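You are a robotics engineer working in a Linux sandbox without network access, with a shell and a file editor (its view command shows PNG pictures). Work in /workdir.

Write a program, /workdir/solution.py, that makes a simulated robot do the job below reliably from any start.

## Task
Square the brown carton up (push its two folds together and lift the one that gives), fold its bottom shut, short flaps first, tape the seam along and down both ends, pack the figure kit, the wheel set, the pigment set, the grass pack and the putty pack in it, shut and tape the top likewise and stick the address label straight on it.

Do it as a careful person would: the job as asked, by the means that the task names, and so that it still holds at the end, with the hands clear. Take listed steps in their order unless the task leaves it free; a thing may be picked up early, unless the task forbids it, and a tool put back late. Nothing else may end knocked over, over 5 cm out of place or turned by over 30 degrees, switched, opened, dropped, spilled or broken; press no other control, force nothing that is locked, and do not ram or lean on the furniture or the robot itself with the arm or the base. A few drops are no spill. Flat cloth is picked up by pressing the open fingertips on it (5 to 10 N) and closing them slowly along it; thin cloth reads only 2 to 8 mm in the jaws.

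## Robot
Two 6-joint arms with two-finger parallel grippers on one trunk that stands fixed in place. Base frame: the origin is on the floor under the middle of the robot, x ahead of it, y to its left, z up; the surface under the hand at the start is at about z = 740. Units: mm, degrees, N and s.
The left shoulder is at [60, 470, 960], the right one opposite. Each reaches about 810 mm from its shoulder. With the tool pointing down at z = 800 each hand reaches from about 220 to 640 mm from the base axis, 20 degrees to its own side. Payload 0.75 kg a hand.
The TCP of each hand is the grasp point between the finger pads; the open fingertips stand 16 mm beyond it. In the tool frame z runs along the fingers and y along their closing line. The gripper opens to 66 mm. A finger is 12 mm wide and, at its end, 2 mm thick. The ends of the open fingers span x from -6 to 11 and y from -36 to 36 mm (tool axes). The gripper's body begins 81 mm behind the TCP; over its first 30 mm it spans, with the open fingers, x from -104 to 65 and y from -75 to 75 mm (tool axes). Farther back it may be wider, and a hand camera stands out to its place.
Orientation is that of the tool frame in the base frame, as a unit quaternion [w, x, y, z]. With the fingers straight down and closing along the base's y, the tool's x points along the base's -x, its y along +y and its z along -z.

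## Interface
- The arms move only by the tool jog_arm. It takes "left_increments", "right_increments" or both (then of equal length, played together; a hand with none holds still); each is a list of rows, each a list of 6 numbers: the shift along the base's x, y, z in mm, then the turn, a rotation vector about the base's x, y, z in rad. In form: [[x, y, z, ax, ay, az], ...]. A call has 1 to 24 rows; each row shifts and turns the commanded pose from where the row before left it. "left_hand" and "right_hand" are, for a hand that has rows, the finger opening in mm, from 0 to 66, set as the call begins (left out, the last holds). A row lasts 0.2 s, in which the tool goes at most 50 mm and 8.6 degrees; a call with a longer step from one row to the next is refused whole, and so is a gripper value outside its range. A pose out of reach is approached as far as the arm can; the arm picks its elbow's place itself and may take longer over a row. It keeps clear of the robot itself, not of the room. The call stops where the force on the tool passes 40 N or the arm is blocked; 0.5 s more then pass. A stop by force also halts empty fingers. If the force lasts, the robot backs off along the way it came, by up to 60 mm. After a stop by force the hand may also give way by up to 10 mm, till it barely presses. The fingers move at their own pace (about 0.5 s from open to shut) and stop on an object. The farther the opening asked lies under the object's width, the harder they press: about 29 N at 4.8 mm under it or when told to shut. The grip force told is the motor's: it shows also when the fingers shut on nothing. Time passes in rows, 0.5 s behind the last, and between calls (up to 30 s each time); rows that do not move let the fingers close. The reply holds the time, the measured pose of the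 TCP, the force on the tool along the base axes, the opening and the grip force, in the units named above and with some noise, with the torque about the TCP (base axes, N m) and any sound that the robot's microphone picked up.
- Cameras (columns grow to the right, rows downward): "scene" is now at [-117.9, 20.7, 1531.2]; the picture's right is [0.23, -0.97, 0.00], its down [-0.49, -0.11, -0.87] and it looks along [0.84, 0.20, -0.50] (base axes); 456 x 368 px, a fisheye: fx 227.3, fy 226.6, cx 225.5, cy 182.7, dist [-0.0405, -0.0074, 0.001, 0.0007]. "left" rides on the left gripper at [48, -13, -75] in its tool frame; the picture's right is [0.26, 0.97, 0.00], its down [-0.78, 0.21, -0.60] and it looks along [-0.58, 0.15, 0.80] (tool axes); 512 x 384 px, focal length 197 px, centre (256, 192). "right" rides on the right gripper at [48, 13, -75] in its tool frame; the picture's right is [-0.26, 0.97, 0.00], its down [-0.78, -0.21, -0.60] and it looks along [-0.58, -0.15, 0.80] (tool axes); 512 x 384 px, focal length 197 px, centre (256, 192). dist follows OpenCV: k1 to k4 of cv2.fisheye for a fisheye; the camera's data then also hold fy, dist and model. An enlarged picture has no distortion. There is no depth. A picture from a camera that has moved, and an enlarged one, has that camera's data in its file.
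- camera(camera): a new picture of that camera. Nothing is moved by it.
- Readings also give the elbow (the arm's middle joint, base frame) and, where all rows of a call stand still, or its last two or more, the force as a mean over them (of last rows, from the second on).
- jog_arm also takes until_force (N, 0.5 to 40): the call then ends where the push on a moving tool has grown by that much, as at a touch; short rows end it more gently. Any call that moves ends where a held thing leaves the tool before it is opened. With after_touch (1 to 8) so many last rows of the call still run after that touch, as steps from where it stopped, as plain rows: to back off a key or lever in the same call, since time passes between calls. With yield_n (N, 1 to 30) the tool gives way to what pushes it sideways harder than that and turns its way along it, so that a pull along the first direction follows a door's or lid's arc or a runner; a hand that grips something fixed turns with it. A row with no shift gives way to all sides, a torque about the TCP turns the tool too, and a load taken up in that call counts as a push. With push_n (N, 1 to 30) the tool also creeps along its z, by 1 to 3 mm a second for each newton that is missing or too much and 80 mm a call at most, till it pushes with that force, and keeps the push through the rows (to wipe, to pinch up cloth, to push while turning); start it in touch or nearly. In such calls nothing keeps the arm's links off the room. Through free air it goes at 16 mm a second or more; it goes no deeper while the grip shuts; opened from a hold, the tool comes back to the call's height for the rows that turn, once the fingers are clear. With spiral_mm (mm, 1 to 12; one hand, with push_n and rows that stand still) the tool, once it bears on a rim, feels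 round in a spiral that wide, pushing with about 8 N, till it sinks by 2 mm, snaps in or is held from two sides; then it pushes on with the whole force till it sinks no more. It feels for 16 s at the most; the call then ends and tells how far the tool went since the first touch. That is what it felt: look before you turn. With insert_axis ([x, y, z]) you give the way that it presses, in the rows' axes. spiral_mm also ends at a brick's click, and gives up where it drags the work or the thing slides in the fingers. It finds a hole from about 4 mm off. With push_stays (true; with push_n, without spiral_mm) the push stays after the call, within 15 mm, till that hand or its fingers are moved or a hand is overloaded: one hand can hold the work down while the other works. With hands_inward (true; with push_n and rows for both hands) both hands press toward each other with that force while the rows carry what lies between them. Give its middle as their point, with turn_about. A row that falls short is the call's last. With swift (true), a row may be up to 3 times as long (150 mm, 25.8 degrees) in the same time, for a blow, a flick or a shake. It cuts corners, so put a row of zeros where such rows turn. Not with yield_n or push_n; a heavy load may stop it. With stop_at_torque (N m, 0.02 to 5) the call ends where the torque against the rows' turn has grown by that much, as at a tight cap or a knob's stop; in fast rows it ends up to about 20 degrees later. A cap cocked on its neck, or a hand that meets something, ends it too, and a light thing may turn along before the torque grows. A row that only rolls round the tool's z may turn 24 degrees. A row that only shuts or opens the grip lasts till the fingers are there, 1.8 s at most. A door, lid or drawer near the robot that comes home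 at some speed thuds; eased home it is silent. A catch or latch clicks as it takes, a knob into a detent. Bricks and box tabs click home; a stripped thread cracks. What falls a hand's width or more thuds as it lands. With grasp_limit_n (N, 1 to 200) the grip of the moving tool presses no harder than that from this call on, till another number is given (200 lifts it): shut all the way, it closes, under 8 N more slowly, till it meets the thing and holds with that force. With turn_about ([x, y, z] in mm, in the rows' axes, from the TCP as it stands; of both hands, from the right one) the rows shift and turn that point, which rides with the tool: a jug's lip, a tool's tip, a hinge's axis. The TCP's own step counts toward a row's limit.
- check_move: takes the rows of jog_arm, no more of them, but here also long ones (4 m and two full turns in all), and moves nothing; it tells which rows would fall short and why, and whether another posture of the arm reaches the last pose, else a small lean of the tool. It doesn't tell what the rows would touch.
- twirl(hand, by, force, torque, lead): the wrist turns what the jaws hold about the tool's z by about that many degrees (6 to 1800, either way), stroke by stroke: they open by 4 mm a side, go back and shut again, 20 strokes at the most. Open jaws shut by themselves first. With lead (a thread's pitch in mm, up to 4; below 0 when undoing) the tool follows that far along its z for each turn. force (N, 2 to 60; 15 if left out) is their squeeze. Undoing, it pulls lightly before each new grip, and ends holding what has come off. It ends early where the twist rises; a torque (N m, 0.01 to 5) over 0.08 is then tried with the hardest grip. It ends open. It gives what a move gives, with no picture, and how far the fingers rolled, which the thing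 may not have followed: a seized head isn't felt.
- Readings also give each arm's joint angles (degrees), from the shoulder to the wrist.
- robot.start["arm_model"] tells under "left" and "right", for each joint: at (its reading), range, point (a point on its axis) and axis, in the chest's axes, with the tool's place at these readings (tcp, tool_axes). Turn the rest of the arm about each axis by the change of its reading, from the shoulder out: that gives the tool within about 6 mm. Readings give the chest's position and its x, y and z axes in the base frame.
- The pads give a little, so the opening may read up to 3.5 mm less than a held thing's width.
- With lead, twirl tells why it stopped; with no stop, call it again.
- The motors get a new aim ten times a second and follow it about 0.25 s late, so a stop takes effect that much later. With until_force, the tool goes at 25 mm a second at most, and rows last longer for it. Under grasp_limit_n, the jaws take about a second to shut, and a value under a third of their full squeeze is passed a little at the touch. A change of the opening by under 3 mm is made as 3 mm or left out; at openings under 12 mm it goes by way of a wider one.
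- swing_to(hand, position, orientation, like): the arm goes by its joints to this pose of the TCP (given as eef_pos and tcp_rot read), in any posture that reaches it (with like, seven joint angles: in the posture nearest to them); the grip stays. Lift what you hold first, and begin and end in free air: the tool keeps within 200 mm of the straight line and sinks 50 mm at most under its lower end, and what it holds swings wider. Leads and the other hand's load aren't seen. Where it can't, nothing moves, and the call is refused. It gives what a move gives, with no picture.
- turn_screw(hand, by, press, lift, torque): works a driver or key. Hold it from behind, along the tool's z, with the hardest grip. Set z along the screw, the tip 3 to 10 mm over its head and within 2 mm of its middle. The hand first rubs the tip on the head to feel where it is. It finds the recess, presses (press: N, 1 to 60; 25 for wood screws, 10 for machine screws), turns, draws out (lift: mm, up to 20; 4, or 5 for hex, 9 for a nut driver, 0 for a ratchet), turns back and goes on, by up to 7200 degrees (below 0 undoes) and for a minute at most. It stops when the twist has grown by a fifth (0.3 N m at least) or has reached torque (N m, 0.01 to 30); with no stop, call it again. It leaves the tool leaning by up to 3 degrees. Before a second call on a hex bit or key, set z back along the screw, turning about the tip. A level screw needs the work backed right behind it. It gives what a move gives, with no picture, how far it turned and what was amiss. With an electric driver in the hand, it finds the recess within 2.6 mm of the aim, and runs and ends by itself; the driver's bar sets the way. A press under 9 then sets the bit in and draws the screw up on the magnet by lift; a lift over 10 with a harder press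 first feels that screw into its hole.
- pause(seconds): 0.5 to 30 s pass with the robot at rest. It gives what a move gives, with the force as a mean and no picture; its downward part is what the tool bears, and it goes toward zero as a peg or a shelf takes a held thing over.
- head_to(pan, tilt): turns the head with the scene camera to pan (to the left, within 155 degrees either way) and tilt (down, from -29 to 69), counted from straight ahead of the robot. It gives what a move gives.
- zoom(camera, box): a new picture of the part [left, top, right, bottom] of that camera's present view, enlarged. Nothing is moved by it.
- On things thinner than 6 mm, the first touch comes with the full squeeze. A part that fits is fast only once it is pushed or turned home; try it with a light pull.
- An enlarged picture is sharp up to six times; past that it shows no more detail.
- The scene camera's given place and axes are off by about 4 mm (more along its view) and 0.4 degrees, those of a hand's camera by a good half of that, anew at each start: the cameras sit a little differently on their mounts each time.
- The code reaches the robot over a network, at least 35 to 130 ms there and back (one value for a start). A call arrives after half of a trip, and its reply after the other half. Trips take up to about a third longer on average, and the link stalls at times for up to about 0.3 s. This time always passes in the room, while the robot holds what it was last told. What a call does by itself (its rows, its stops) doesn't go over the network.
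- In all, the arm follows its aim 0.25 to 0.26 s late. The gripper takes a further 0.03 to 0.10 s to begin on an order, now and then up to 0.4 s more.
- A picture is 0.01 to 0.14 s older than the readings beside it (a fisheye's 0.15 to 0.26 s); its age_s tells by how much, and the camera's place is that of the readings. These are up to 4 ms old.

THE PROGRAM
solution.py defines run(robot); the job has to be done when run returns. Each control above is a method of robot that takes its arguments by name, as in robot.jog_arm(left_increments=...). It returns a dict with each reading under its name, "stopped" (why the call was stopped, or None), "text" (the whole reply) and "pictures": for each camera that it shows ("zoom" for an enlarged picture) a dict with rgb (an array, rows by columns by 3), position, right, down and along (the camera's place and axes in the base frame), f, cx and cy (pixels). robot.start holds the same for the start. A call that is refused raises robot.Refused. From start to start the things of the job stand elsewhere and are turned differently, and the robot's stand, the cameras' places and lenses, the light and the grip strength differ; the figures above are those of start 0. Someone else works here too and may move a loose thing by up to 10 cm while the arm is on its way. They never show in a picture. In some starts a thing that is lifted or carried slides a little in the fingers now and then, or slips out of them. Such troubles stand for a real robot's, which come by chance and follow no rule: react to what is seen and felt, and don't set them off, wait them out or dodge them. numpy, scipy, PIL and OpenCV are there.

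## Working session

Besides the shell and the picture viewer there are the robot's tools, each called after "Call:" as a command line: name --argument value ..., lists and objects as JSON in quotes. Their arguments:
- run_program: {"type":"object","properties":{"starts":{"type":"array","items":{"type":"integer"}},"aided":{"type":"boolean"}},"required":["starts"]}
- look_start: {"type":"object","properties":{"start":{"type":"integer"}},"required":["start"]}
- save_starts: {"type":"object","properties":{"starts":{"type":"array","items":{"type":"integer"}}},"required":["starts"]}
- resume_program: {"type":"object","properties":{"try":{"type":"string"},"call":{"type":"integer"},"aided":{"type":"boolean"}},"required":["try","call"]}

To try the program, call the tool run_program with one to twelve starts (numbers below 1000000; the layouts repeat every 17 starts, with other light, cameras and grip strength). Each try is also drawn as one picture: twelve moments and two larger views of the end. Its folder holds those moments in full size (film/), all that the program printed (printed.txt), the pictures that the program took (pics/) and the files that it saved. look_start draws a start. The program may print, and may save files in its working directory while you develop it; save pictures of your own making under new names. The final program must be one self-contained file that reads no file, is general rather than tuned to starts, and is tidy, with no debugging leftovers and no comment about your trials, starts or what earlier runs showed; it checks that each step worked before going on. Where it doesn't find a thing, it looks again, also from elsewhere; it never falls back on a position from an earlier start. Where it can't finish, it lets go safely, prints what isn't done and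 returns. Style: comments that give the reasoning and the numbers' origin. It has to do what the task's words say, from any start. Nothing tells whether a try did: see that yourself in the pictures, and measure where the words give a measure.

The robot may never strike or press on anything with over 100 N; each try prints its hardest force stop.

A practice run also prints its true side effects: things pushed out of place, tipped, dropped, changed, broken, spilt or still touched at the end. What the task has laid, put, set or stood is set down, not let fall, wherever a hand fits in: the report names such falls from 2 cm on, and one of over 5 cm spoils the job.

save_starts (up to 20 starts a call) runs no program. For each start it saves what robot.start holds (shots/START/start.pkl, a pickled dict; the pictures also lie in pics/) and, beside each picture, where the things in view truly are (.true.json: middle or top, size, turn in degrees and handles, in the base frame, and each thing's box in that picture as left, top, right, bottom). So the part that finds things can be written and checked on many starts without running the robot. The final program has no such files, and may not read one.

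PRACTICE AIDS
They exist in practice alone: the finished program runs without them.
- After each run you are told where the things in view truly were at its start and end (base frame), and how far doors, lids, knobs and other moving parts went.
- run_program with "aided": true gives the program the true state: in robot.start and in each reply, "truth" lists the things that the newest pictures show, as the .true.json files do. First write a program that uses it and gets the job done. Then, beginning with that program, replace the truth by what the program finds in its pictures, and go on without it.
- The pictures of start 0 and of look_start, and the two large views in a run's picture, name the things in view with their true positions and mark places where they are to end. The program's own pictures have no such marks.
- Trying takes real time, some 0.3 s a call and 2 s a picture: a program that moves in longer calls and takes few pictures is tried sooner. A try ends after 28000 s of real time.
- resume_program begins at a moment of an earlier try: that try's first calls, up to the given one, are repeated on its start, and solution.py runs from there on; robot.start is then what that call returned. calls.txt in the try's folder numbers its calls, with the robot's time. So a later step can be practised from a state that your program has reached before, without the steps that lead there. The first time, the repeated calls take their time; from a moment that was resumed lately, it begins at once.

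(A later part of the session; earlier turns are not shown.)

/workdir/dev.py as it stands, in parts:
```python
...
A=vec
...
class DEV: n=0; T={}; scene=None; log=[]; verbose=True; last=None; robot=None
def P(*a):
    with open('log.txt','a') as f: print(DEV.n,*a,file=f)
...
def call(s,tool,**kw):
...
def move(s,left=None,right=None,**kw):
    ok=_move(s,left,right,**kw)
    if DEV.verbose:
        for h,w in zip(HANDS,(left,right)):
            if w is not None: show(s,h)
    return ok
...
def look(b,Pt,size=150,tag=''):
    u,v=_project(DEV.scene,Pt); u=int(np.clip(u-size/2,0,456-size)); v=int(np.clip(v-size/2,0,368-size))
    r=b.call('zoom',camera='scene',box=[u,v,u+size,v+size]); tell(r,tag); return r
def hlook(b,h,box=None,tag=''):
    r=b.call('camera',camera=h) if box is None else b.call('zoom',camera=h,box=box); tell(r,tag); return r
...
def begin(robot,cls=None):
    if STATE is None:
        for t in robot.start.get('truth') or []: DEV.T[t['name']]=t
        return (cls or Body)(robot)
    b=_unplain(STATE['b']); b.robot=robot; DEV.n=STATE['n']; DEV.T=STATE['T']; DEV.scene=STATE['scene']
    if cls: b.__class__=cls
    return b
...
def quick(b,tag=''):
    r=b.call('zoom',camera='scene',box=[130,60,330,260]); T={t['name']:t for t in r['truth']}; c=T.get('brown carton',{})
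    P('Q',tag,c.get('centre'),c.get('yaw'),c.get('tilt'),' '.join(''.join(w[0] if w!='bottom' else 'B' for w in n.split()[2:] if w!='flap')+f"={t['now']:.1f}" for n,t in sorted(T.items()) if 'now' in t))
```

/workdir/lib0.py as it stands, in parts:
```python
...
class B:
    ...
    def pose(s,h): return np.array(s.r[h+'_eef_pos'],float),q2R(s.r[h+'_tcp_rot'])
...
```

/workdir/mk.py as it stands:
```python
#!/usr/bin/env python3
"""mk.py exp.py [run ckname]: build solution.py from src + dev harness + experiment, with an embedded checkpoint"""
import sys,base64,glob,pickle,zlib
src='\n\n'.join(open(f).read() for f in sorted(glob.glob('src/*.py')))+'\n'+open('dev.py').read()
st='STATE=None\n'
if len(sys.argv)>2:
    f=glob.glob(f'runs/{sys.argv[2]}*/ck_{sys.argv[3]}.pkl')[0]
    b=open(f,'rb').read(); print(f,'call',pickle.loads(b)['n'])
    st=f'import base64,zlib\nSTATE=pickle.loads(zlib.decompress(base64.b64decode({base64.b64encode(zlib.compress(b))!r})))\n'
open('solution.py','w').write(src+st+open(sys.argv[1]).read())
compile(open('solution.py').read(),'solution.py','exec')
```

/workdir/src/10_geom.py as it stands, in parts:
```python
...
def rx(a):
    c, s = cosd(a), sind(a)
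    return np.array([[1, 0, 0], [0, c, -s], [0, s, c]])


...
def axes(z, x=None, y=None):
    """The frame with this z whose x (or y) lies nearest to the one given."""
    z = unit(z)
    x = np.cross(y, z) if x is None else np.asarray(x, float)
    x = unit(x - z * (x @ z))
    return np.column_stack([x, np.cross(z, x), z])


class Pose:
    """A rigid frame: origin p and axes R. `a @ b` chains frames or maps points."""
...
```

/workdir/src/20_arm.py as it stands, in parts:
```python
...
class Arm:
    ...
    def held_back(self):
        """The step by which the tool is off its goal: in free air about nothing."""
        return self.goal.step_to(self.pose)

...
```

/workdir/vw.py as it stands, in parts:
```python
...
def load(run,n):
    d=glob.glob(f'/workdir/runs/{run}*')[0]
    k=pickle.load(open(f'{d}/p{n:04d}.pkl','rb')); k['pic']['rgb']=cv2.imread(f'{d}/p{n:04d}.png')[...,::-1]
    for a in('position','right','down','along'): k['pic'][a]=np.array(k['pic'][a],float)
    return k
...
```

View /workdir/v/a.png

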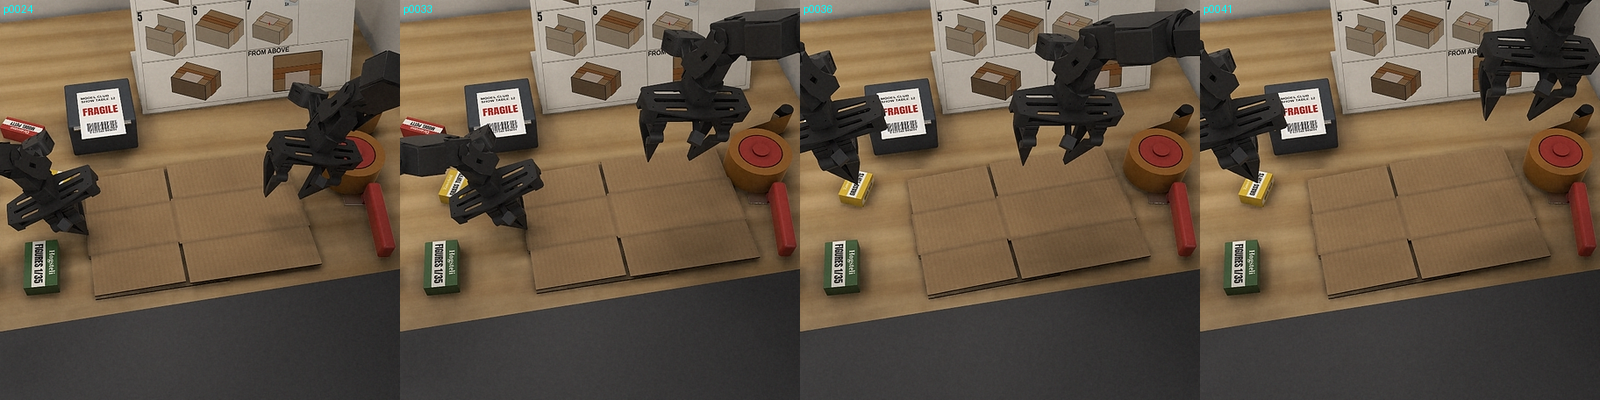

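```bash
cd /workdir && cat > e1.py <<'E'
def fing(pt,R,side,w=66):
    return Pose(A(*pt)-R@A(2.5,w/2*side,16),R)
def run(robot):
    b=begin(robot); L,R=b.arm['left'],b.arm['right']; DEV.verbose=False
    RR=axes(-Z,y=Y)
    l=lambda y,z,a=12,w=66: fing((365,y,z),rx(-a)@RR,1,w); r=lambda y,z,a=12: fing((365,y,z),rx(a)@RR,-1)
    zl,zr=739.3+3.5,740.8+9.5
    def st(tag): quick(b,tag); P('   tips',L.pose@A(2.5,33,16),R.pose@A(2.5,-33,16),L.held_back()[3:],R.held_back()[3:])
    b.move(left=l(57,zl,22),right=r(-340,zr,18),speed=3)
    b.move(left=l(30,zl,22),right=r(-312,zr,18),speed=4); st('sq')
    b.move(left=l(30,zl,22),right=r(-309,zr+36,18),speed=2); st('lift')
    b.call('pause',seconds=3); st('pause')
    b.move(left=l(24,zl,22),right=r(-303,zr+36,18),speed=2); st('more')
    b.call('pause',seconds=3); st('pause')
    look(b,A(365,-140,790),150)
    for k in range(2):
        b.move(left=l(24,zl,30),right=r(-303,zr+36,26),spin=2); st('out')
        b.move(left=l(24,zl,22),right=r(-303,zr+36,18),spin=2); st('in')
    look(b,A(365,-140,790),150); look(b,A(365,40,760),40); hlook(b,'left'); hlook(b,'right')
E
python3 mk.py e1.py 025 a
```

```text
runs/025_start0/ck_a.pkl call 9
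```

Call:
resume_program --try "025_start0" --call 9 --aided true

```text
start 0: the program ran to its end; ended at 35 s after 24 calls; force stops 0; side effects: show carton is still touched; show carton right is still touched; show carton back is still touched; show carton left is still touched; picture: runs/030_start0/film.png
truly, at the start (base frame, mm): brown carton middle [365.0, -65.0, 742.0], turned -90.0 degrees; figure kit middle [318.0, 117.0, 753.0], turned 177.0 degrees; brown carton inside top [325.0, -65.0, 818.0], turned -90.0 degrees; wheel set middle [320.0, 228.0, 755.0], turned 90.0 degrees; pigment set middle [486.0, 243.0, 757.0], turned -48.0 degrees; grass pack middle [476.0, 85.0, 752.0], turned -24.0 degrees; putty pack middle [620.0, 138.0, 754.0], turned 61.0 degrees; address label middle [580.0, -10.0, 815.0], turned -90.0 degrees; brown carton back bottom flap middle [281.0, -215.0, 751.0], turned to 0.0 degrees (shut 90.0, open 0.0); brown carton back wall middle [365.0, -215.0, 751.0], turned to 178.0 degrees (shut 90.0, open 0.0); brown carton front bottom flap middle [281.0, -65.0, 742.0], turned to 0.0 degrees (shut 90.0, open 0.0); brown carton left bottom flap middle [285.0, -30.0, 748.0], turned to 0.0 degrees (shut 90.0, open 0.0); brown carton left wall middle [365.0, -30.0, 748.0], turned to 2.0 degrees (shut 90.0, open 0.0); brown carton back top flap middle [449.0, -215.0, 751.0], turned to 0.0 degrees (shut 90.0, open 0.0); brown carton front top flap middle [449.0, -65.0, 742.0], turned to 0.0 degrees (shut 90.0, open 0.0); brown carton left top flap middle [445.0, -30.0, 748.0], turned to 0.0 degrees (shut 90.0, open 0.0)
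truly, at the end (base frame, mm): brown carton middle [378.0, -67.0, 742.0], turned -91.0 degrees; figure kit middle [318.0, 117.0, 753.0], turned 177.0 degrees; brown carton inside top [339.0, -66.0, 818.0], turned -91.0 degrees; wheel set middle [320.0, 228.0, 755.0], turned 90.0 degrees; pigment set middle [486.0, 243.0, 757.0], turned -48.0 degrees; grass pack middle [476.0, 85.0, 752.0], turned -24.0 degrees; putty pack middle [620.0, 138.0, 754.0], turned 61.0 degrees; address label middle [580.0, -10.0, 815.0], turned -90.0 degrees; brown carton left wall middle [379.0, -28.0, 765.0], turned to 15.4 degrees (shut 90.0, open 0.0); brown carton back wall middle [375.0, -211.0, 785.0], turned to 164.6 degrees (shut 90.0, open 0.0); brown carton left top flap middle [459.0, -30.0, 765.0], turned to 0.0 degrees (shut 90.0, open 0.0); brown carton left bottom flap middle [299.0, -26.0, 765.0], turned to 0.0 degrees (shut 90.0, open 0.0); brown carton right bottom flap middle [294.0, -247.0, 762.0], turned to -0.0 degrees (shut 90.0, open 0.0); brown carton back top flap middle [459.0, -213.0, 785.0], turned to 0.0 degrees (shut 90.0, open 0.0); brown carton back bottom flap middle [291.0, -209.0, 785.0], turned to 0.0 degrees (shut 90.0, open 0.0); brown carton front bottom flap middle [295.0, -65.0, 742.0], turned to 0.0 degrees (shut 90.0, open 0.0)
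truly, parts that move: brown carton back bottom flap turns from 90 (shut) to 0 (open) degrees: 0 at the start, 0 to 0 on the way, 0 at the end; brown carton back wall turns from 90 (shut) to 0 (open) degrees: 178 at the start, 164.6 to 178 on the way, 164.6 at the end; brown carton front bottom flap turns from 90 (shut) to 0 (open) degrees: 0 at the start, 0 to 0 on the way, 0 at the end; brown carton left bottom flap turns from 90 (shut) to 0 (open) degrees: 0 at the start, 0 to 0 on the way, 0 at the end; brown carton left wall turns from 90 (shut) to 0 (open) degrees: 2 at the start, 2 to 15.5 on the way, 15.4 at the end; brown carton back top flap turns from 90 (shut) to 0 (open) degrees: 0 at the start, 0 to 0 on the way, 0 at the end; brown carton front top flap turns from 90 (shut) to 0 (open) degrees: 0 at the start, 0 to 0 on the way, 0 at the end; brown carton left top flap turns from 90 (shut) to 0 (open) degrees: 0 at the start, 0 to 0 on the way, 0 at the end
```

```bash
cd /workdir && W=150 ./S 5 360 | grep -v " T " | sed 's/[a-z][Bt]=-\?0\.[0-9] \?//g'
```

```text
/workdir/runs/030_start0/
12 Q sq [370.0, -66.0, 742.0] -91.0 0 bw=178.0 lw=2.0
12    tips [372.3  41.3 741.6] [ 368.2 -324.3  749.3] [1.  0.2 0.5] [-0.5  0.1 -1.8]
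14 Q lift [372.0, -66.0, 749.0] -91.0 4 bw=174.5 lw=5.5 
14    tips [373.5  40.9 741.5] [ 368.4 -323.   781.9] [0.9 0.1 0.7] [-0.6  0.5 -1.7]
16 Q pause [372.0, -66.0, 747.0] -91.0 3 bw=171.4 lw=8.6 
16    tips [373.8  40.7 741.5] [ 369.4 -322.5  783. ] [0.9 0.1 0.7] [-0.6  0.3 -1.5]
18 Q more [373.0, -68.0, 742.0] -91.0 0 bw=164.7 lw=15.3 
18    tips [375.3  39.6 741.7] [ 370.3 -321.3  783.8] [1.4 0.4 0.9] [-0.9  0.3 -2. ]
20 Q pause [374.0, -68.0, 742.0] -91.0 0 bw=164.7 lw=15.3 
20    tips [376.   39.6 741.3] [ 371.1 -321.5  783.9] [1.4 0.5 0.9] [-0.9  0.2 -2.1]
23 Q out [376.0, -69.0, 742.0] -91.0 0 bw=165.6 lw=14.4 
23    tips [378.1  38.3 740.7] [ 371.3 -321.   782.7] [0.9 0.3 1.6] [-1.   0.1 -1.9]
25 Q in [378.0, -67.0, 742.0] -91.0 0 bw=164.6 lw=15.5 
25    tips [380.9  39.8 741.5] [ 371.6 -320.8  784.1] [ 0.8 -0.3  1.5] [-0.5  0.  -2.4]
27 Q out [377.0, -68.0, 742.0] -92.0 0 bw=165.4 lw=14.6 
27    tips [380.1  39.4 740.7] [ 370.8 -319.9  782.9] [1.  0.3 1.2] [-1.  -0.1 -1.7]
29 Q in [378.0, -67.0, 742.0] -91.0 0 bw=164.6 lw=15.4 
29    tips [382.1  40.4 741.1] [ 371.8 -320.1  784. ] [ 0.8 -0.4  1.6] [-0.5  0.  -2.3]
```

```bash
cd /workdir && ls && cat src/10_geom.py
```

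```text
L
S
dev.py
e1.py
e2.py
e3.py
env.py
lib0.py
mk.py
mos.py
pics
runs
shots
solution.py
src
start0
t.py
v
vw.py
import cv2
import numpy as np
from scipy import ndimage
from scipy.optimize import least_squares
from scipy.spatial.transform import Rotation

X, Y, Z = np.eye(3)
HANDS = ("left", "right")


class Trouble(Exception):
    """A step can't be finished; the message tells which."""


# ---------------------------------------------------------------- geometry

def vec(*v):
    return np.array(v, float)


def unit(v):
    return np.asarray(v, float) / np.linalg.norm(v)


def sind(a):
    return np.sin(np.radians(a))


def cosd(a):
    return np.cos(np.radians(a))


def wrap(a, period=360.0):
    return (a + period / 2) % period - period / 2


def heading(v):
    return np.degrees(np.arctan2(v[1], v[0]))


def rx(a):
    c, s = cosd(a), sind(a)
    return np.array([[1, 0, 0], [0, c, -s], [0, s, c]])


def ry(a):
    c, s = cosd(a), sind(a)
    return np.array([[c, 0, s], [0, 1, 0], [-s, 0, c]])


def rz(a):
    c, s = cosd(a), sind(a)
    return np.array([[c, -s, 0], [s, c, 0], [0, 0, 1]])


def turn(rotvec):
    """The rotation matrix of a rotation vector in degrees."""
    return cv2.Rodrigues(np.radians(np.asarray(rotvec, float)))[0]


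def turn_of(R):
    return np.degrees(Rotation.from_matrix(R).as_rotvec())


def axes(z, x=None, y=None):
    """The frame with this z whose x (or y) lies nearest to the one given."""
    z = unit(z)
    x = np.cross(y, z) if x is None else np.asarray(x, float)
    x = unit(x - z * (x @ z))
    return np.column_stack([x, np.cross(z, x), z])


class Pose:
    """A rigid frame: origin p and axes R. `a @ b` chains frames or maps points."""

    def __init__(self, p=(0, 0, 0), R=np.eye(3)):
        self.p, self.R = np.array(p, float), np.array(R, float)

    def __matmul__(self, other):
        if isinstance(other, Pose):
            return Pose(self.p + self.R @ other.p, self.R @ other.R)
        return np.asarray(other, float) @ self.R.T + self.p

    def __add__(self, shift):
        return Pose(self.p + shift, self.R)

    def inv(self):
        return Pose(-self.R.T @ self.p, self.R.T)

    def toward(self, other, t):
        return Pose(self.p + t * (other.p - self.p), turn(t * turn_of(other.R @ self.R.T)) @ self.R)

    def nudged(self, step):
        """Shifted by step[:3] (mm) and turned by step[3:] (degrees), both in the outer axes."""
        return Pose(self.p + step[:3], turn(step[3:]) @ self.R)

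    def step_to(self, other):
        return np.r_[other.p - self.p, turn_of(other.R @ self.R.T)]


def tip(point, R):
    """The tool's pose that puts the fingertips, 16 mm beyond the TCP, at this point."""
    return Pose(np.asarray(point, float) - 16 * R[:, 2], R)
```

```bash
cd /workdir && cat src/20_arm.py && cat dev.py && cat mk.py && cat e1.py && cat L S
```

```text
# ---------------------------------------------------------------- the arms

# Link lengths, the upper arm's bend and the joint ranges follow from robot.start["arm_model"].
UPPER_ARM, FOREARM, WRIST, BEND = 305.9, 300.0, 200.0, 11.3
Q_MIN, Q_MAX = vec(-175, -104, 2, -175, -105, -175), vec(175, 70, 178, 175, 126, 175)
MIRROR = {"left": -1, "right": 1}
TOOL_AT_ZERO = np.column_stack([-Z, Y, X])
# By so many degrees a soft joint trails its command (friction) and sags per 300 mm of lever.
FRICTION = vec(0.20, 0.52, 0.45, 0.23, 0.25, 0.18)
SAG = vec(0, 0.58, 0.45, 1.05, 0.3, 0)


def shoulder(hand):
    return vec(60, -470 * MIRROR[hand], 960)


def links(hand, q):
    """Elbow, wrist, the tool's pose and the six joints' axes at the joint angles q."""
    m = MIRROR[hand]
    base = rz(m * q[0])
    elbow = shoulder(hand) + UPPER_ARM * base @ vec(sind(q[1] + BEND), 0, cosd(q[1] + BEND))
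    fore = base @ ry(q[1] + q[2] - 90) @ rx(m * q[3])
    wrist = elbow + FOREARM * fore[:, 0]
    R = fore @ ry(q[4]) @ rx(m * q[5]) @ TOOL_AT_ZERO
    spin = np.array([m * Z, base[:, 1], base[:, 1], m * fore[:, 0], fore[:, 1], m * R[:, 2]])
    return elbow, wrist, Pose(wrist + WRIST * R[:, 2], R), spin


def forward(hand, q):
    return links(hand, q)[2]


def gravity_levers(hand, q, beyond_wrist=134.0):
    """How far the hand's weight, so far beyond the wrist, turns each joint, per 300 mm."""
    elbow, wrist, tool, spin = links(hand, q)
    weight = wrist + beyond_wrist * tool.R[:, 2]
    pivots = np.array([shoulder(hand)] * 2 + [elbow] + [wrist] * 3)
    return -np.cross(spin, weight - pivots)[:, 2] / 300


def inverse(hand, pose, near=None):
    """Joint angles for a tool pose: of the wrist's two postures the one nearer to `near`."""
    m = MIRROR[hand]
    d = pose.p - WRIST * pose.R[:, 2] - shoulder(hand)
    reach = np.linalg.norm(d)
    if not 100 < reach < UPPER_ARM + FOREARM - 2:
        return None
    rise = np.degrees(np.arcsin(d[2] / reach))
    lift, drop = (np.degrees(np.arccos((a * a + reach * reach - b * b) / (2 * a * reach)))
                  for a, b in ((UPPER_ARM, FOREARM), (FOREARM, UPPER_ARM)))
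    lean, pitch = 90 - rise - lift - BEND, drop - rise
    M = (rz(heading(d)) @ ry(pitch)).T @ pose.R @ TOOL_AT_ZERO.T
    bend = np.degrees(np.arccos(np.clip(M[0, 0], -1, 1)))
    roll, spin = heading([-M[2, 0], M[1, 0]]), heading([M[0, 2], M[0, 1]])
    both = [vec(m * heading(d), lean, pitch + 90 - lean, m * wrap(roll + k), s * bend, m * wrap(spin + k))
            for k, s in ((0, 1), (180, -1))]
    return both[0] if near is None else min(both, key=lambda q: np.abs(q - near).sum())


def slack(q):
    """Degrees to the nearest joint limit; below zero the pose is out of reach."""
    return -90.0 if q is None else min((q - Q_MIN).min(), (Q_MAX - q).min())


class Arm:
    """Turns wanted tool poses into commands that lead the soft joints by their lag."""

    def __init__(self, hand, reading):
        self.hand = hand
        self.trim = np.zeros(6)     # what is left of the lag, learnt in free air
        self.read(reading)
        self.restart()

    def restart(self):
        """At the start and after a stop the robot's command is the one that holds the tool where it is."""
        self.drag = np.zeros(6)     # the way each joint last moved, -1 to 1
        self.q_goal = self.q
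        self.sent = self.command(self.pose)
        self.drag[:] = 0

    def read(self, reading):
        w, x, y, z = reading[self.hand + "_tcp_rot"]
        self.q = np.array(reading[self.hand + "_joint angles"], float)[[0, 1, 3, 4, 5, 6]]
        self.pose = Pose(reading[self.hand + "_eef_pos"], Rotation.from_quat([x, y, z, w]).as_matrix())
        self.force = np.array(reading[self.hand + "_wrist_force"], float)
        self.width = reading[self.hand + "_opening"]

    def command(self, goal):
        q = inverse(self.hand, goal, self.q_goal)
        if slack(q) < 1.5:
            raise Trouble(f"the {self.hand} hand can't reach {np.round(goal.p)} {q}")
        self.drag = np.clip(self.drag + (q - self.q_goal) / 0.15, -1, 1)
        self.goal, self.q_goal = goal, q
        led = q + FRICTION * self.drag - SAG * gravity_levers(self.hand, q)
        return forward(self.hand, led).nudged(self.trim)

    def held_back(self):
        """The step by which the tool is off its goal: in free air about nothing."""
        return self.goal.step_to(self.pose)

    def arc_to(self, goal, steps=10):
        """Way points that turn the joints evenly, which keeps the wrist off its limits."""
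        q = inverse(self.hand, goal)
        if slack(q) < 1.5:
            raise Trouble(f"the {self.hand} hand can't reach {np.round(goal.p)} {q}")
        return [forward(self.hand, self.q_goal + t * (q - self.q_goal)) for t in np.linspace(0, 1, steps + 1)[1:]]


class Body:
    """The robot's two arms, moved singly or together along way points."""

    def __init__(self, robot):
        self.robot = robot
        self.arm = {hand: Arm(hand, robot.start) for hand in HANDS}

    def call(self, tool, **args):
        reply = getattr(self.robot, tool)(**args)
        if "left_eef_pos" in reply:
            for arm in self.arm.values():
                arm.read(reply)
        return reply

    def move(self, left=None, right=None, speed=30, spin=6, free=False, grip=None, **options):
        """Follows the way points at `speed` mm and `spin` degrees a row; tells whether it got there.

        With `free` nothing is touched at the end, so what lag is left there corrects later moves.
        """
        ways = {h: w if isinstance(w, list) else [w] for h, w in zip(HANDS, (left, right)) if w is not None}
        poses = {h: [] for h in ways}
        for i in range(max(map(len, ways.values()))):
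            legs = {h: (poses[h][-1] if i else self.arm[h].goal, w[min(i, len(w) - 1)]) for h, w in ways.items()}
            steps = [a.step_to(b) for a, b in legs.values()]
            n = int(np.ceil(max(max(np.linalg.norm(s[:3]) / speed, np.linalg.norm(s[3:]) / spin, 0.5) for s in steps) - 1e-6))
            for h, (a, b) in legs.items():
                poses[h] += [a.toward(b, k / n) for k in range(1, n + 1)]
        for first in range(0, len(poses[h]), 24):
            args = {h + "_hand": o for h, o in (grip or {}).items()}
            for h in ways:
                arm, rows = self.arm[h], []
                for goal in poses[h][first:first + 24]:
                    step = arm.sent.step_to(arm.command(goal))
                    step[:3] *= min(1, 49.5 / (np.linalg.norm(step[:3]) + 1e-9))
                    step[3:] *= min(1, 8.5 / (np.linalg.norm(step[3:]) + 1e-9))
                    arm.sent = arm.sent.nudged(step)
                    rows.append([*step[:3], *np.radians(step[3:])])
                args[h + "_increments"] = rows
            reply = self.call("jog_arm", **args, **options)
            if reply["stopped"] or "out of reach" in reply["text"]:
                for h in ways:
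                    self.arm[h].restart()
                return False
        if free:
            for h in ways:
                self.arm[h].trim -= 0.5 * self.arm[h].held_back()
        return True

    def swing(self, left=None, right=None, **options):
        """A long move through free air."""
        ways = [goal and self.arm[h].arc_to(goal) for h, goal in zip(HANDS, (left, right))]
        return self.move(*ways, speed=40, spin=7, free=True, **options)

    def grip(self, hand, opening, rows=3, **options):
        self.call("jog_arm", **{hand + "_increments": [[0] * 6] * rows, hand + "_hand": opening}, **options)
        return self.arm[hand].width
# ======== development harness ========
import pickle, json
np.set_printoptions(precision=1,suppress=True,linewidth=200)
A=vec
def _project(pic,P):
    d=np.asarray(P,float)-pic['position']
    x,y,z=d@pic['right'],d@pic['down'],d@pic['along']
    if pic.get('model')=='fisheye':
        r=np.hypot(x,y); t=np.arctan2(r,z); k=pic['dist']
        td=t*(1+k[0]*t**2+k[1]*t**4+k[2]*t**6+k[3]*t**8)
        return np.stack([pic['cx']+pic['f']*td*x/r,pic['cy']+pic['fy']*td*y/r],-1)
    return np.stack([pic['cx']+pic['f']*x/z,pic['cy']+pic['f']*y/z],-1)
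class DEV: n=0; T={}; scene=None; log=[]; verbose=True; last=None; robot=None
def P(*a):
    with open('log.txt','a') as f: print(DEV.n,*a,file=f)
_call=Body.call
def call(s,tool,**kw):
    r=_call(s,tool,**kw); DEV.n+=1; DEV.last=r
    for t in r.get('truth') or []: DEV.T[t['name']]=dict(t,n=DEV.n)
    if 'scene' in (r.get('pictures') or {}): DEV.scene={k:v for k,v in r['pictures']['scene'].items() if k!='rgb'}
    if tool not in('camera','zoom'):
        extra=[l for l in r['text'].split('\n') if not l.startswith(('left_','right_','time','chest','head','stops so far')) and not (l.startswith(('left joints allow','right joints allow')))]
        if extra: P('   >>',' | '.join(extra)[:220])
    elif r.get('truth') is not None:
        pic=r['pictures'].get('zoom') or r['pictures'].get(kw['camera'])
        pickle.dump(dict(pic=dict(pic,rgb=None),truth=r['truth'],arms={h:(a.pose.p,a.pose.R,a.q,a.width) for h,a in s.arm.items()},kw=kw),open(f'p{DEV.n:04d}.pkl','wb'))
        cv2.imwrite(f'p{DEV.n:04d}.png',pic['rgb'][...,::-1])
    return r
Body.call=call
def show(s,h):
    a=s.arm[h]; e=a.held_back()
    P(h[0],a.pose.p.round().astype(int),'e',e[:3],e[3:].round().astype(int),'F',a.force.round().astype(int),'o',a.width,'q',a.q.round().astype(int))
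_move=Body.move
def move(s,left=None,right=None,**kw):
    ok=_move(s,left,right,**kw)
    if DEV.verbose:
        for h,w in zip(HANDS,(left,right)):
            if w is not None: show(s,h)
    return ok
Body.move=move
_grip=Body.grip
def grip(s,hand,opening,**kw):
    w=_grip(s,hand,opening,**kw); P(hand[0],'grip',opening,'->',w); return w
Body.grip=grip
def dhead(b,pan,tilt):
    b.call('head_to',pan=pan,tilt=tilt); b.call('camera',camera='scene')
def tell(r,tag=''):
    o=[]
    for t in r.get('truth') or []:
        n=t['name']; I=lambda v:[int(x) for x in v]
        if n=='brown carton': o.append(f"C{I(t['centre'])} yaw{t['yaw']:.0f} tilt{t['tilt']}")
        elif n=='brown carton inside': o.append(f"In{I(t['top'])}")
        elif 'now' in t: o.append(''.join(w[0] if w!='bottom' else 'B' for w in n.split()[2:] if w!='flap')+f"={t['now']:.0f}")
        elif 'gun' in n: o.append(f"gun{I(t['centre'])} {t['yaw']:.0f} {t['tilt']}")
        elif n not in('figure kit','wheel set','pigment set','grass pack','putty pack','address label','label feeder','carton leaflet'): o.append(str(t))
    P('T',tag,' '.join(sorted(o)))
def look(b,Pt,size=150,tag=''):
    u,v=_project(DEV.scene,Pt); u=int(np.clip(u-size/2,0,456-size)); v=int(np.clip(v-size/2,0,368-size))
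    r=b.call('zoom',camera='scene',box=[u,v,u+size,v+size]); tell(r,tag); return r
def hlook(b,h,box=None,tag=''):
    r=b.call('camera',camera=h) if box is None else b.call('zoom',camera=h,box=box); tell(r,tag); return r
def _plain(o):
    if isinstance(o,dict): return {k:_plain(v) for k,v in o.items() if k!='robot'}
    if isinstance(o,(list,tuple)): return type(o)(_plain(v) for v in o)
    if hasattr(o,'__dict__') and type(o).__name__ in globals(): return {'__cls':type(o).__name__,**_plain(o.__dict__)}
    return o
def _unplain(o):
    if isinstance(o,dict):
        d={k:_unplain(v) for k,v in o.items() if k!='__cls'}
        if '__cls' in o:
            x=object.__new__(globals()[o['__cls']]); x.__dict__.update(d); return x
        return d
    if isinstance(o,(list,tuple)): return type(o)(_unplain(v) for v in o)
    return o
def ck(b,name):
    pickle.dump(dict(b=_plain(b),n=DEV.n,T=DEV.T,scene=DEV.scene),open(f'ck_{name}.pkl','wb')); P('CK',name)
def begin(robot,cls=None):
    if STATE is None:
        for t in robot.start.get('truth') or []: DEV.T[t['name']]=t
        return (cls or Body)(robot)
    b=_unplain(STATE['b']); b.robot=robot; DEV.n=STATE['n']; DEV.T=STATE['T']; DEV.scene=STATE['scene']
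    if cls: b.__class__=cls
    return b
def true_gun(b,h='right',fresh=True):
    if fresh: b.call('zoom',camera=h,box=[0,0,512,384])
    t=DEV.T['red tape gun']; c=A(*t['centre']); d=unit(c-A(*t['handles'][0]))
    z=unit(np.cross(d,b.arm[h].pose.R[:,1])); R=np.column_stack([d,np.cross(z,d),z])@rz(-10.6)
    G=Pose(c,R); rel=b.arm[h].pose.inv()@G
    P('gun',t['n'],'roller',G@A(142,-52,0),'x',(R[:,0]*100).round(),'in hand: roller',rel@A(142,-52,0),'handle',rel@A(-93.4,-17.5,0),'swing %.0f lean %.0f'%(np.degrees(np.arctan2(rel.R[0,0],rel.R[2,0])),np.degrees(np.arcsin(rel.R[1,0]))))
    return G
def quick(b,tag=''):
    r=b.call('zoom',camera='scene',box=[130,60,330,260]); T={t['name']:t for t in r['truth']}; c=T.get('brown carton',{})
    P('Q',tag,c.get('centre'),c.get('yaw'),c.get('tilt'),' '.join(''.join(w[0] if w!='bottom' else 'B' for w in n.split()[2:] if w!='flap')+f"={t['now']:.1f}" for n,t in sorted(T.items()) if 'now' in t))
#!/usr/bin/env python3
"""mk.py exp.py [run ckname]: build solution.py from src + dev harness + experiment, with an embedded checkpoint"""
import sys,base64,glob,pickle,zlib
src='\n\n'.join(open(f).read() for f in sorted(glob.glob('src/*.py')))+'\n'+open('dev.py').read()
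st='STATE=None\n'
if len(sys.argv)>2:
    f=glob.glob(f'runs/{sys.argv[2]}*/ck_{sys.argv[3]}.pkl')[0]
    b=open(f,'rb').read(); print(f,'call',pickle.loads(b)['n'])
    st=f'import base64,zlib\nSTATE=pickle.loads(zlib.decompress(base64.b64decode({base64.b64encode(zlib.compress(b))!r})))\n'
open('solution.py','w').write(src+st+open(sys.argv[1]).read())
compile(open('solution.py').read(),'solution.py','exec')
def fing(pt,R,side,w=66):
    return Pose(A(*pt)-R@A(2.5,w/2*side,16),R)
def run(robot):
    b=begin(robot); L,R=b.arm['left'],b.arm['right']; DEV.verbose=False
    RR=axes(-Z,y=Y)
    l=lambda y,z,a=12,w=66: fing((365,y,z),rx(-a)@RR,1,w); r=lambda y,z,a=12: fing((365,y,z),rx(a)@RR,-1)
    zl,zr=739.3+3.5,740.8+9.5
    def st(tag): quick(b,tag); P('   tips',L.pose@A(2.5,33,16),R.pose@A(2.5,-33,16),L.held_back()[3:],R.held_back()[3:])
    b.move(left=l(57,zl,22),right=r(-340,zr,18),speed=3)
    b.move(left=l(30,zl,22),right=r(-312,zr,18),speed=4); st('sq')
    b.move(left=l(30,zl,22),right=r(-309,zr+36,18),speed=2); st('lift')
    b.call('pause',seconds=3); st('pause')
    b.move(left=l(24,zl,22),right=r(-303,zr+36,18),speed=2); st('more')
    b.call('pause',seconds=3); st('pause')
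    look(b,A(365,-140,790),150)
    for k in range(2):
        b.move(left=l(24,zl,30),right=r(-303,zr+36,26),spin=2); st('out')
        b.move(left=l(24,zl,22),right=r(-303,zr+36,18),spin=2); st('in')
    look(b,A(365,-140,790),150); look(b,A(365,40,760),40); hlook(b,'left'); hlook(b,'right')
#!/bin/bash
# L [cols w]: log of newest run + mosaic of its pictures in v/a.png
d=$(ls -dt /workdir/runs/*/ | head -1); echo $d; cat $d/log.txt | cut -c1-${W:-240}
f=$(ls $d/p*.png 2>/dev/null | tail -${N:-12}); [ -n "$f" ] && python3 /workdir/mos.py /workdir/v/a.png ${1:-4} ${2:-380} $f
#!/bin/bash
# S [cols w]: log + mosaic of scene zooms only
d=$(ls -dt /workdir/runs/*/ | head -1); echo $d; cat $d/log.txt | cut -c1-${W:-240}
f=$(python3 - <<P
import pickle,glob
print(' '.join([f[:-3]+'png' for f in sorted(glob.glob('$d/p*.pkl')) if (lambda k:k.get('box') not in (None,[0,0,512,384],[130,60,330,260]) or k['camera']!='scene' and 'box' not in k)(pickle.load(open(f,'rb'))['kw'])][-${N:-12}:]))
P
); python3 -c "import cv2,numpy;cv2.imwrite(\"/workdir/v/a.png\",numpy.zeros((8,8),numpy.uint8))"; [ -n "$f" ] && python3 /workdir/mos.py /workdir/v/a.png ${1:-4} ${2:-380} $f
```

```bash
cd /workdir && cat runs/030_start0/log.txt; cat runs/030_start0/printed.txt | head -40; ls runs/030_start0; python3 - <<'E'
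import json
t=json.load(open('shots/0/pics/000_scene.true.json')) if False else None
import glob
f=glob.glob('shots/0/**/*scene*.true.json',recursive=True)[0]
for x in json.load(open(f)): print(x)
E
```

```text
12 Q sq [370.0, -66.0, 742.0] -91.0 0 bB=0.0 bt=0.0 bw=178.0 fB=0.0 ft=0.0 lB=0.0 lt=0.0 lw=2.0
12    tips [372.3  41.3 741.6] [ 368.2 -324.3  749.3] [1.  0.2 0.5] [-0.5  0.1 -1.8]
14 Q lift [372.0, -66.0, 749.0] -91.0 4 bB=0.0 bt=0.0 bw=174.5 ft=0.0 lB=0.0 lt=0.0 lw=5.5 rB=-0.0
14    tips [373.5  40.9 741.5] [ 368.4 -323.   781.9] [0.9 0.1 0.7] [-0.6  0.5 -1.7]
16 Q pause [372.0, -66.0, 747.0] -91.0 3 bB=0.0 bt=0.0 bw=171.4 ft=0.0 lB=0.0 lt=0.0 lw=8.6 rB=-0.0
16    tips [373.8  40.7 741.5] [ 369.4 -322.5  783. ] [0.9 0.1 0.7] [-0.6  0.3 -1.5]
18 Q more [373.0, -68.0, 742.0] -91.0 0 bB=0.0 bt=0.0 bw=164.7 ft=0.0 lB=0.0 lt=0.0 lw=15.3 rB=-0.0
18    tips [375.3  39.6 741.7] [ 370.3 -321.3  783.8] [1.4 0.4 0.9] [-0.9  0.3 -2. ]
20 Q pause [374.0, -68.0, 742.0] -91.0 0 bB=0.0 bt=0.0 bw=164.7 ft=0.0 lB=0.0 lt=0.0 lw=15.3 rB=-0.0
20    tips [376.   39.6 741.3] [ 371.1 -321.5  783.9] [1.4 0.5 0.9] [-0.9  0.2 -2.1]
21 T  C[374, -68, 742] yaw-91 tilt0 In[334, -67, 818] bB=0 bt=0 bw=165 ft=0 lB=0 lt=0 lw=15 rB=-0
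23 Q out [376.0, -69.0, 742.0] -91.0 0 bB=0.0 bt=0.0 bw=165.6 ft=0.0 lB=0.0 lt=0.0 lw=14.4 rB=-0.0
23    tips [378.1  38.3 740.7] [ 371.3 -321.   782.7] [0.9 0.3 1.6] [-1.   0.1 -1.9]
25 Q in [378.0, -67.0, 742.0] -91.0 0 bB=0.0 bt=0.0 bw=164.6 ft=0.0 lB=0.0 lt=0.0 lw=15.5 rB=-0.0
25    tips [380.9  39.8 741.5] [ 371.6 -320.8  784.1] [ 0.8 -0.3  1.5] [-0.5  0.  -2.4]
27 Q out [377.0, -68.0, 742.0] -92.0 0 bB=0.0 bt=0.0 bw=165.4 ft=0.0 lB=0.0 lt=0.0 lw=14.6 rB=-0.0
27    tips [380.1  39.4 740.7] [ 370.8 -319.9  782.9] [1.  0.3 1.2] [-1.  -0.1 -1.7]
29 Q in [378.0, -67.0, 742.0] -91.0 0 bB=0.0 bt=0.0 bw=164.6 ft=0.0 lB=0.0 lt=0.0 lw=15.4 rB=-0.0
29    tips [382.1  40.4 741.1] [ 371.8 -320.1  784. ] [ 0.8 -0.4  1.6] [-0.5  0.  -2.3]
30 T  C[378, -67, 742] yaw-91 tilt0 In[339, -66, 818] bB=0 bt=0 bw=165 ft=0 lB=0 lt=0 lw=15 rB=-0
31 T  C[378, -67, 742] yaw-91 tilt0 In[339, -66, 818] bB=0 bt=0 bw=165 fB=0 gun[394, -433, 769] -10 0 lB=0 lt=0 lw=15
32 T  C[378, -67, 742] yaw-91 tilt0 In[339, -66, 818] bB=0 bt=0 bw=165 fB=0 gun[394, -433, 769] -10 0 lB=0 lt=0 lw=15
33 T  C[378, -67, 742] yaw-91 tilt0 In[339, -66, 818] bB=0 bt=0 bw=165 fB=0 gun[394, -433, 769] -10 0 lB=0 lt=0 lw=15
calls.txt
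film
film.png
log.txt
p0012.pkl
p0012.png
p0014.pkl
p0014.png
p0016.pkl
p0016.png
p0018.pkl
p0018.png
p0020.pkl
p0020.png
p0021.pkl
p0021.png
p0023.pkl
p0023.png
p0025.pkl
p0025.png
p0027.pkl
p0027.png
p0029.pkl
p0029.png
p0030.pkl
p0030.png
p0031.pkl
p0031.png
p0032.pkl
p0032.png
p0033.pkl
p0033.png
pics
printed.txt
solution.py
time_s
things
```

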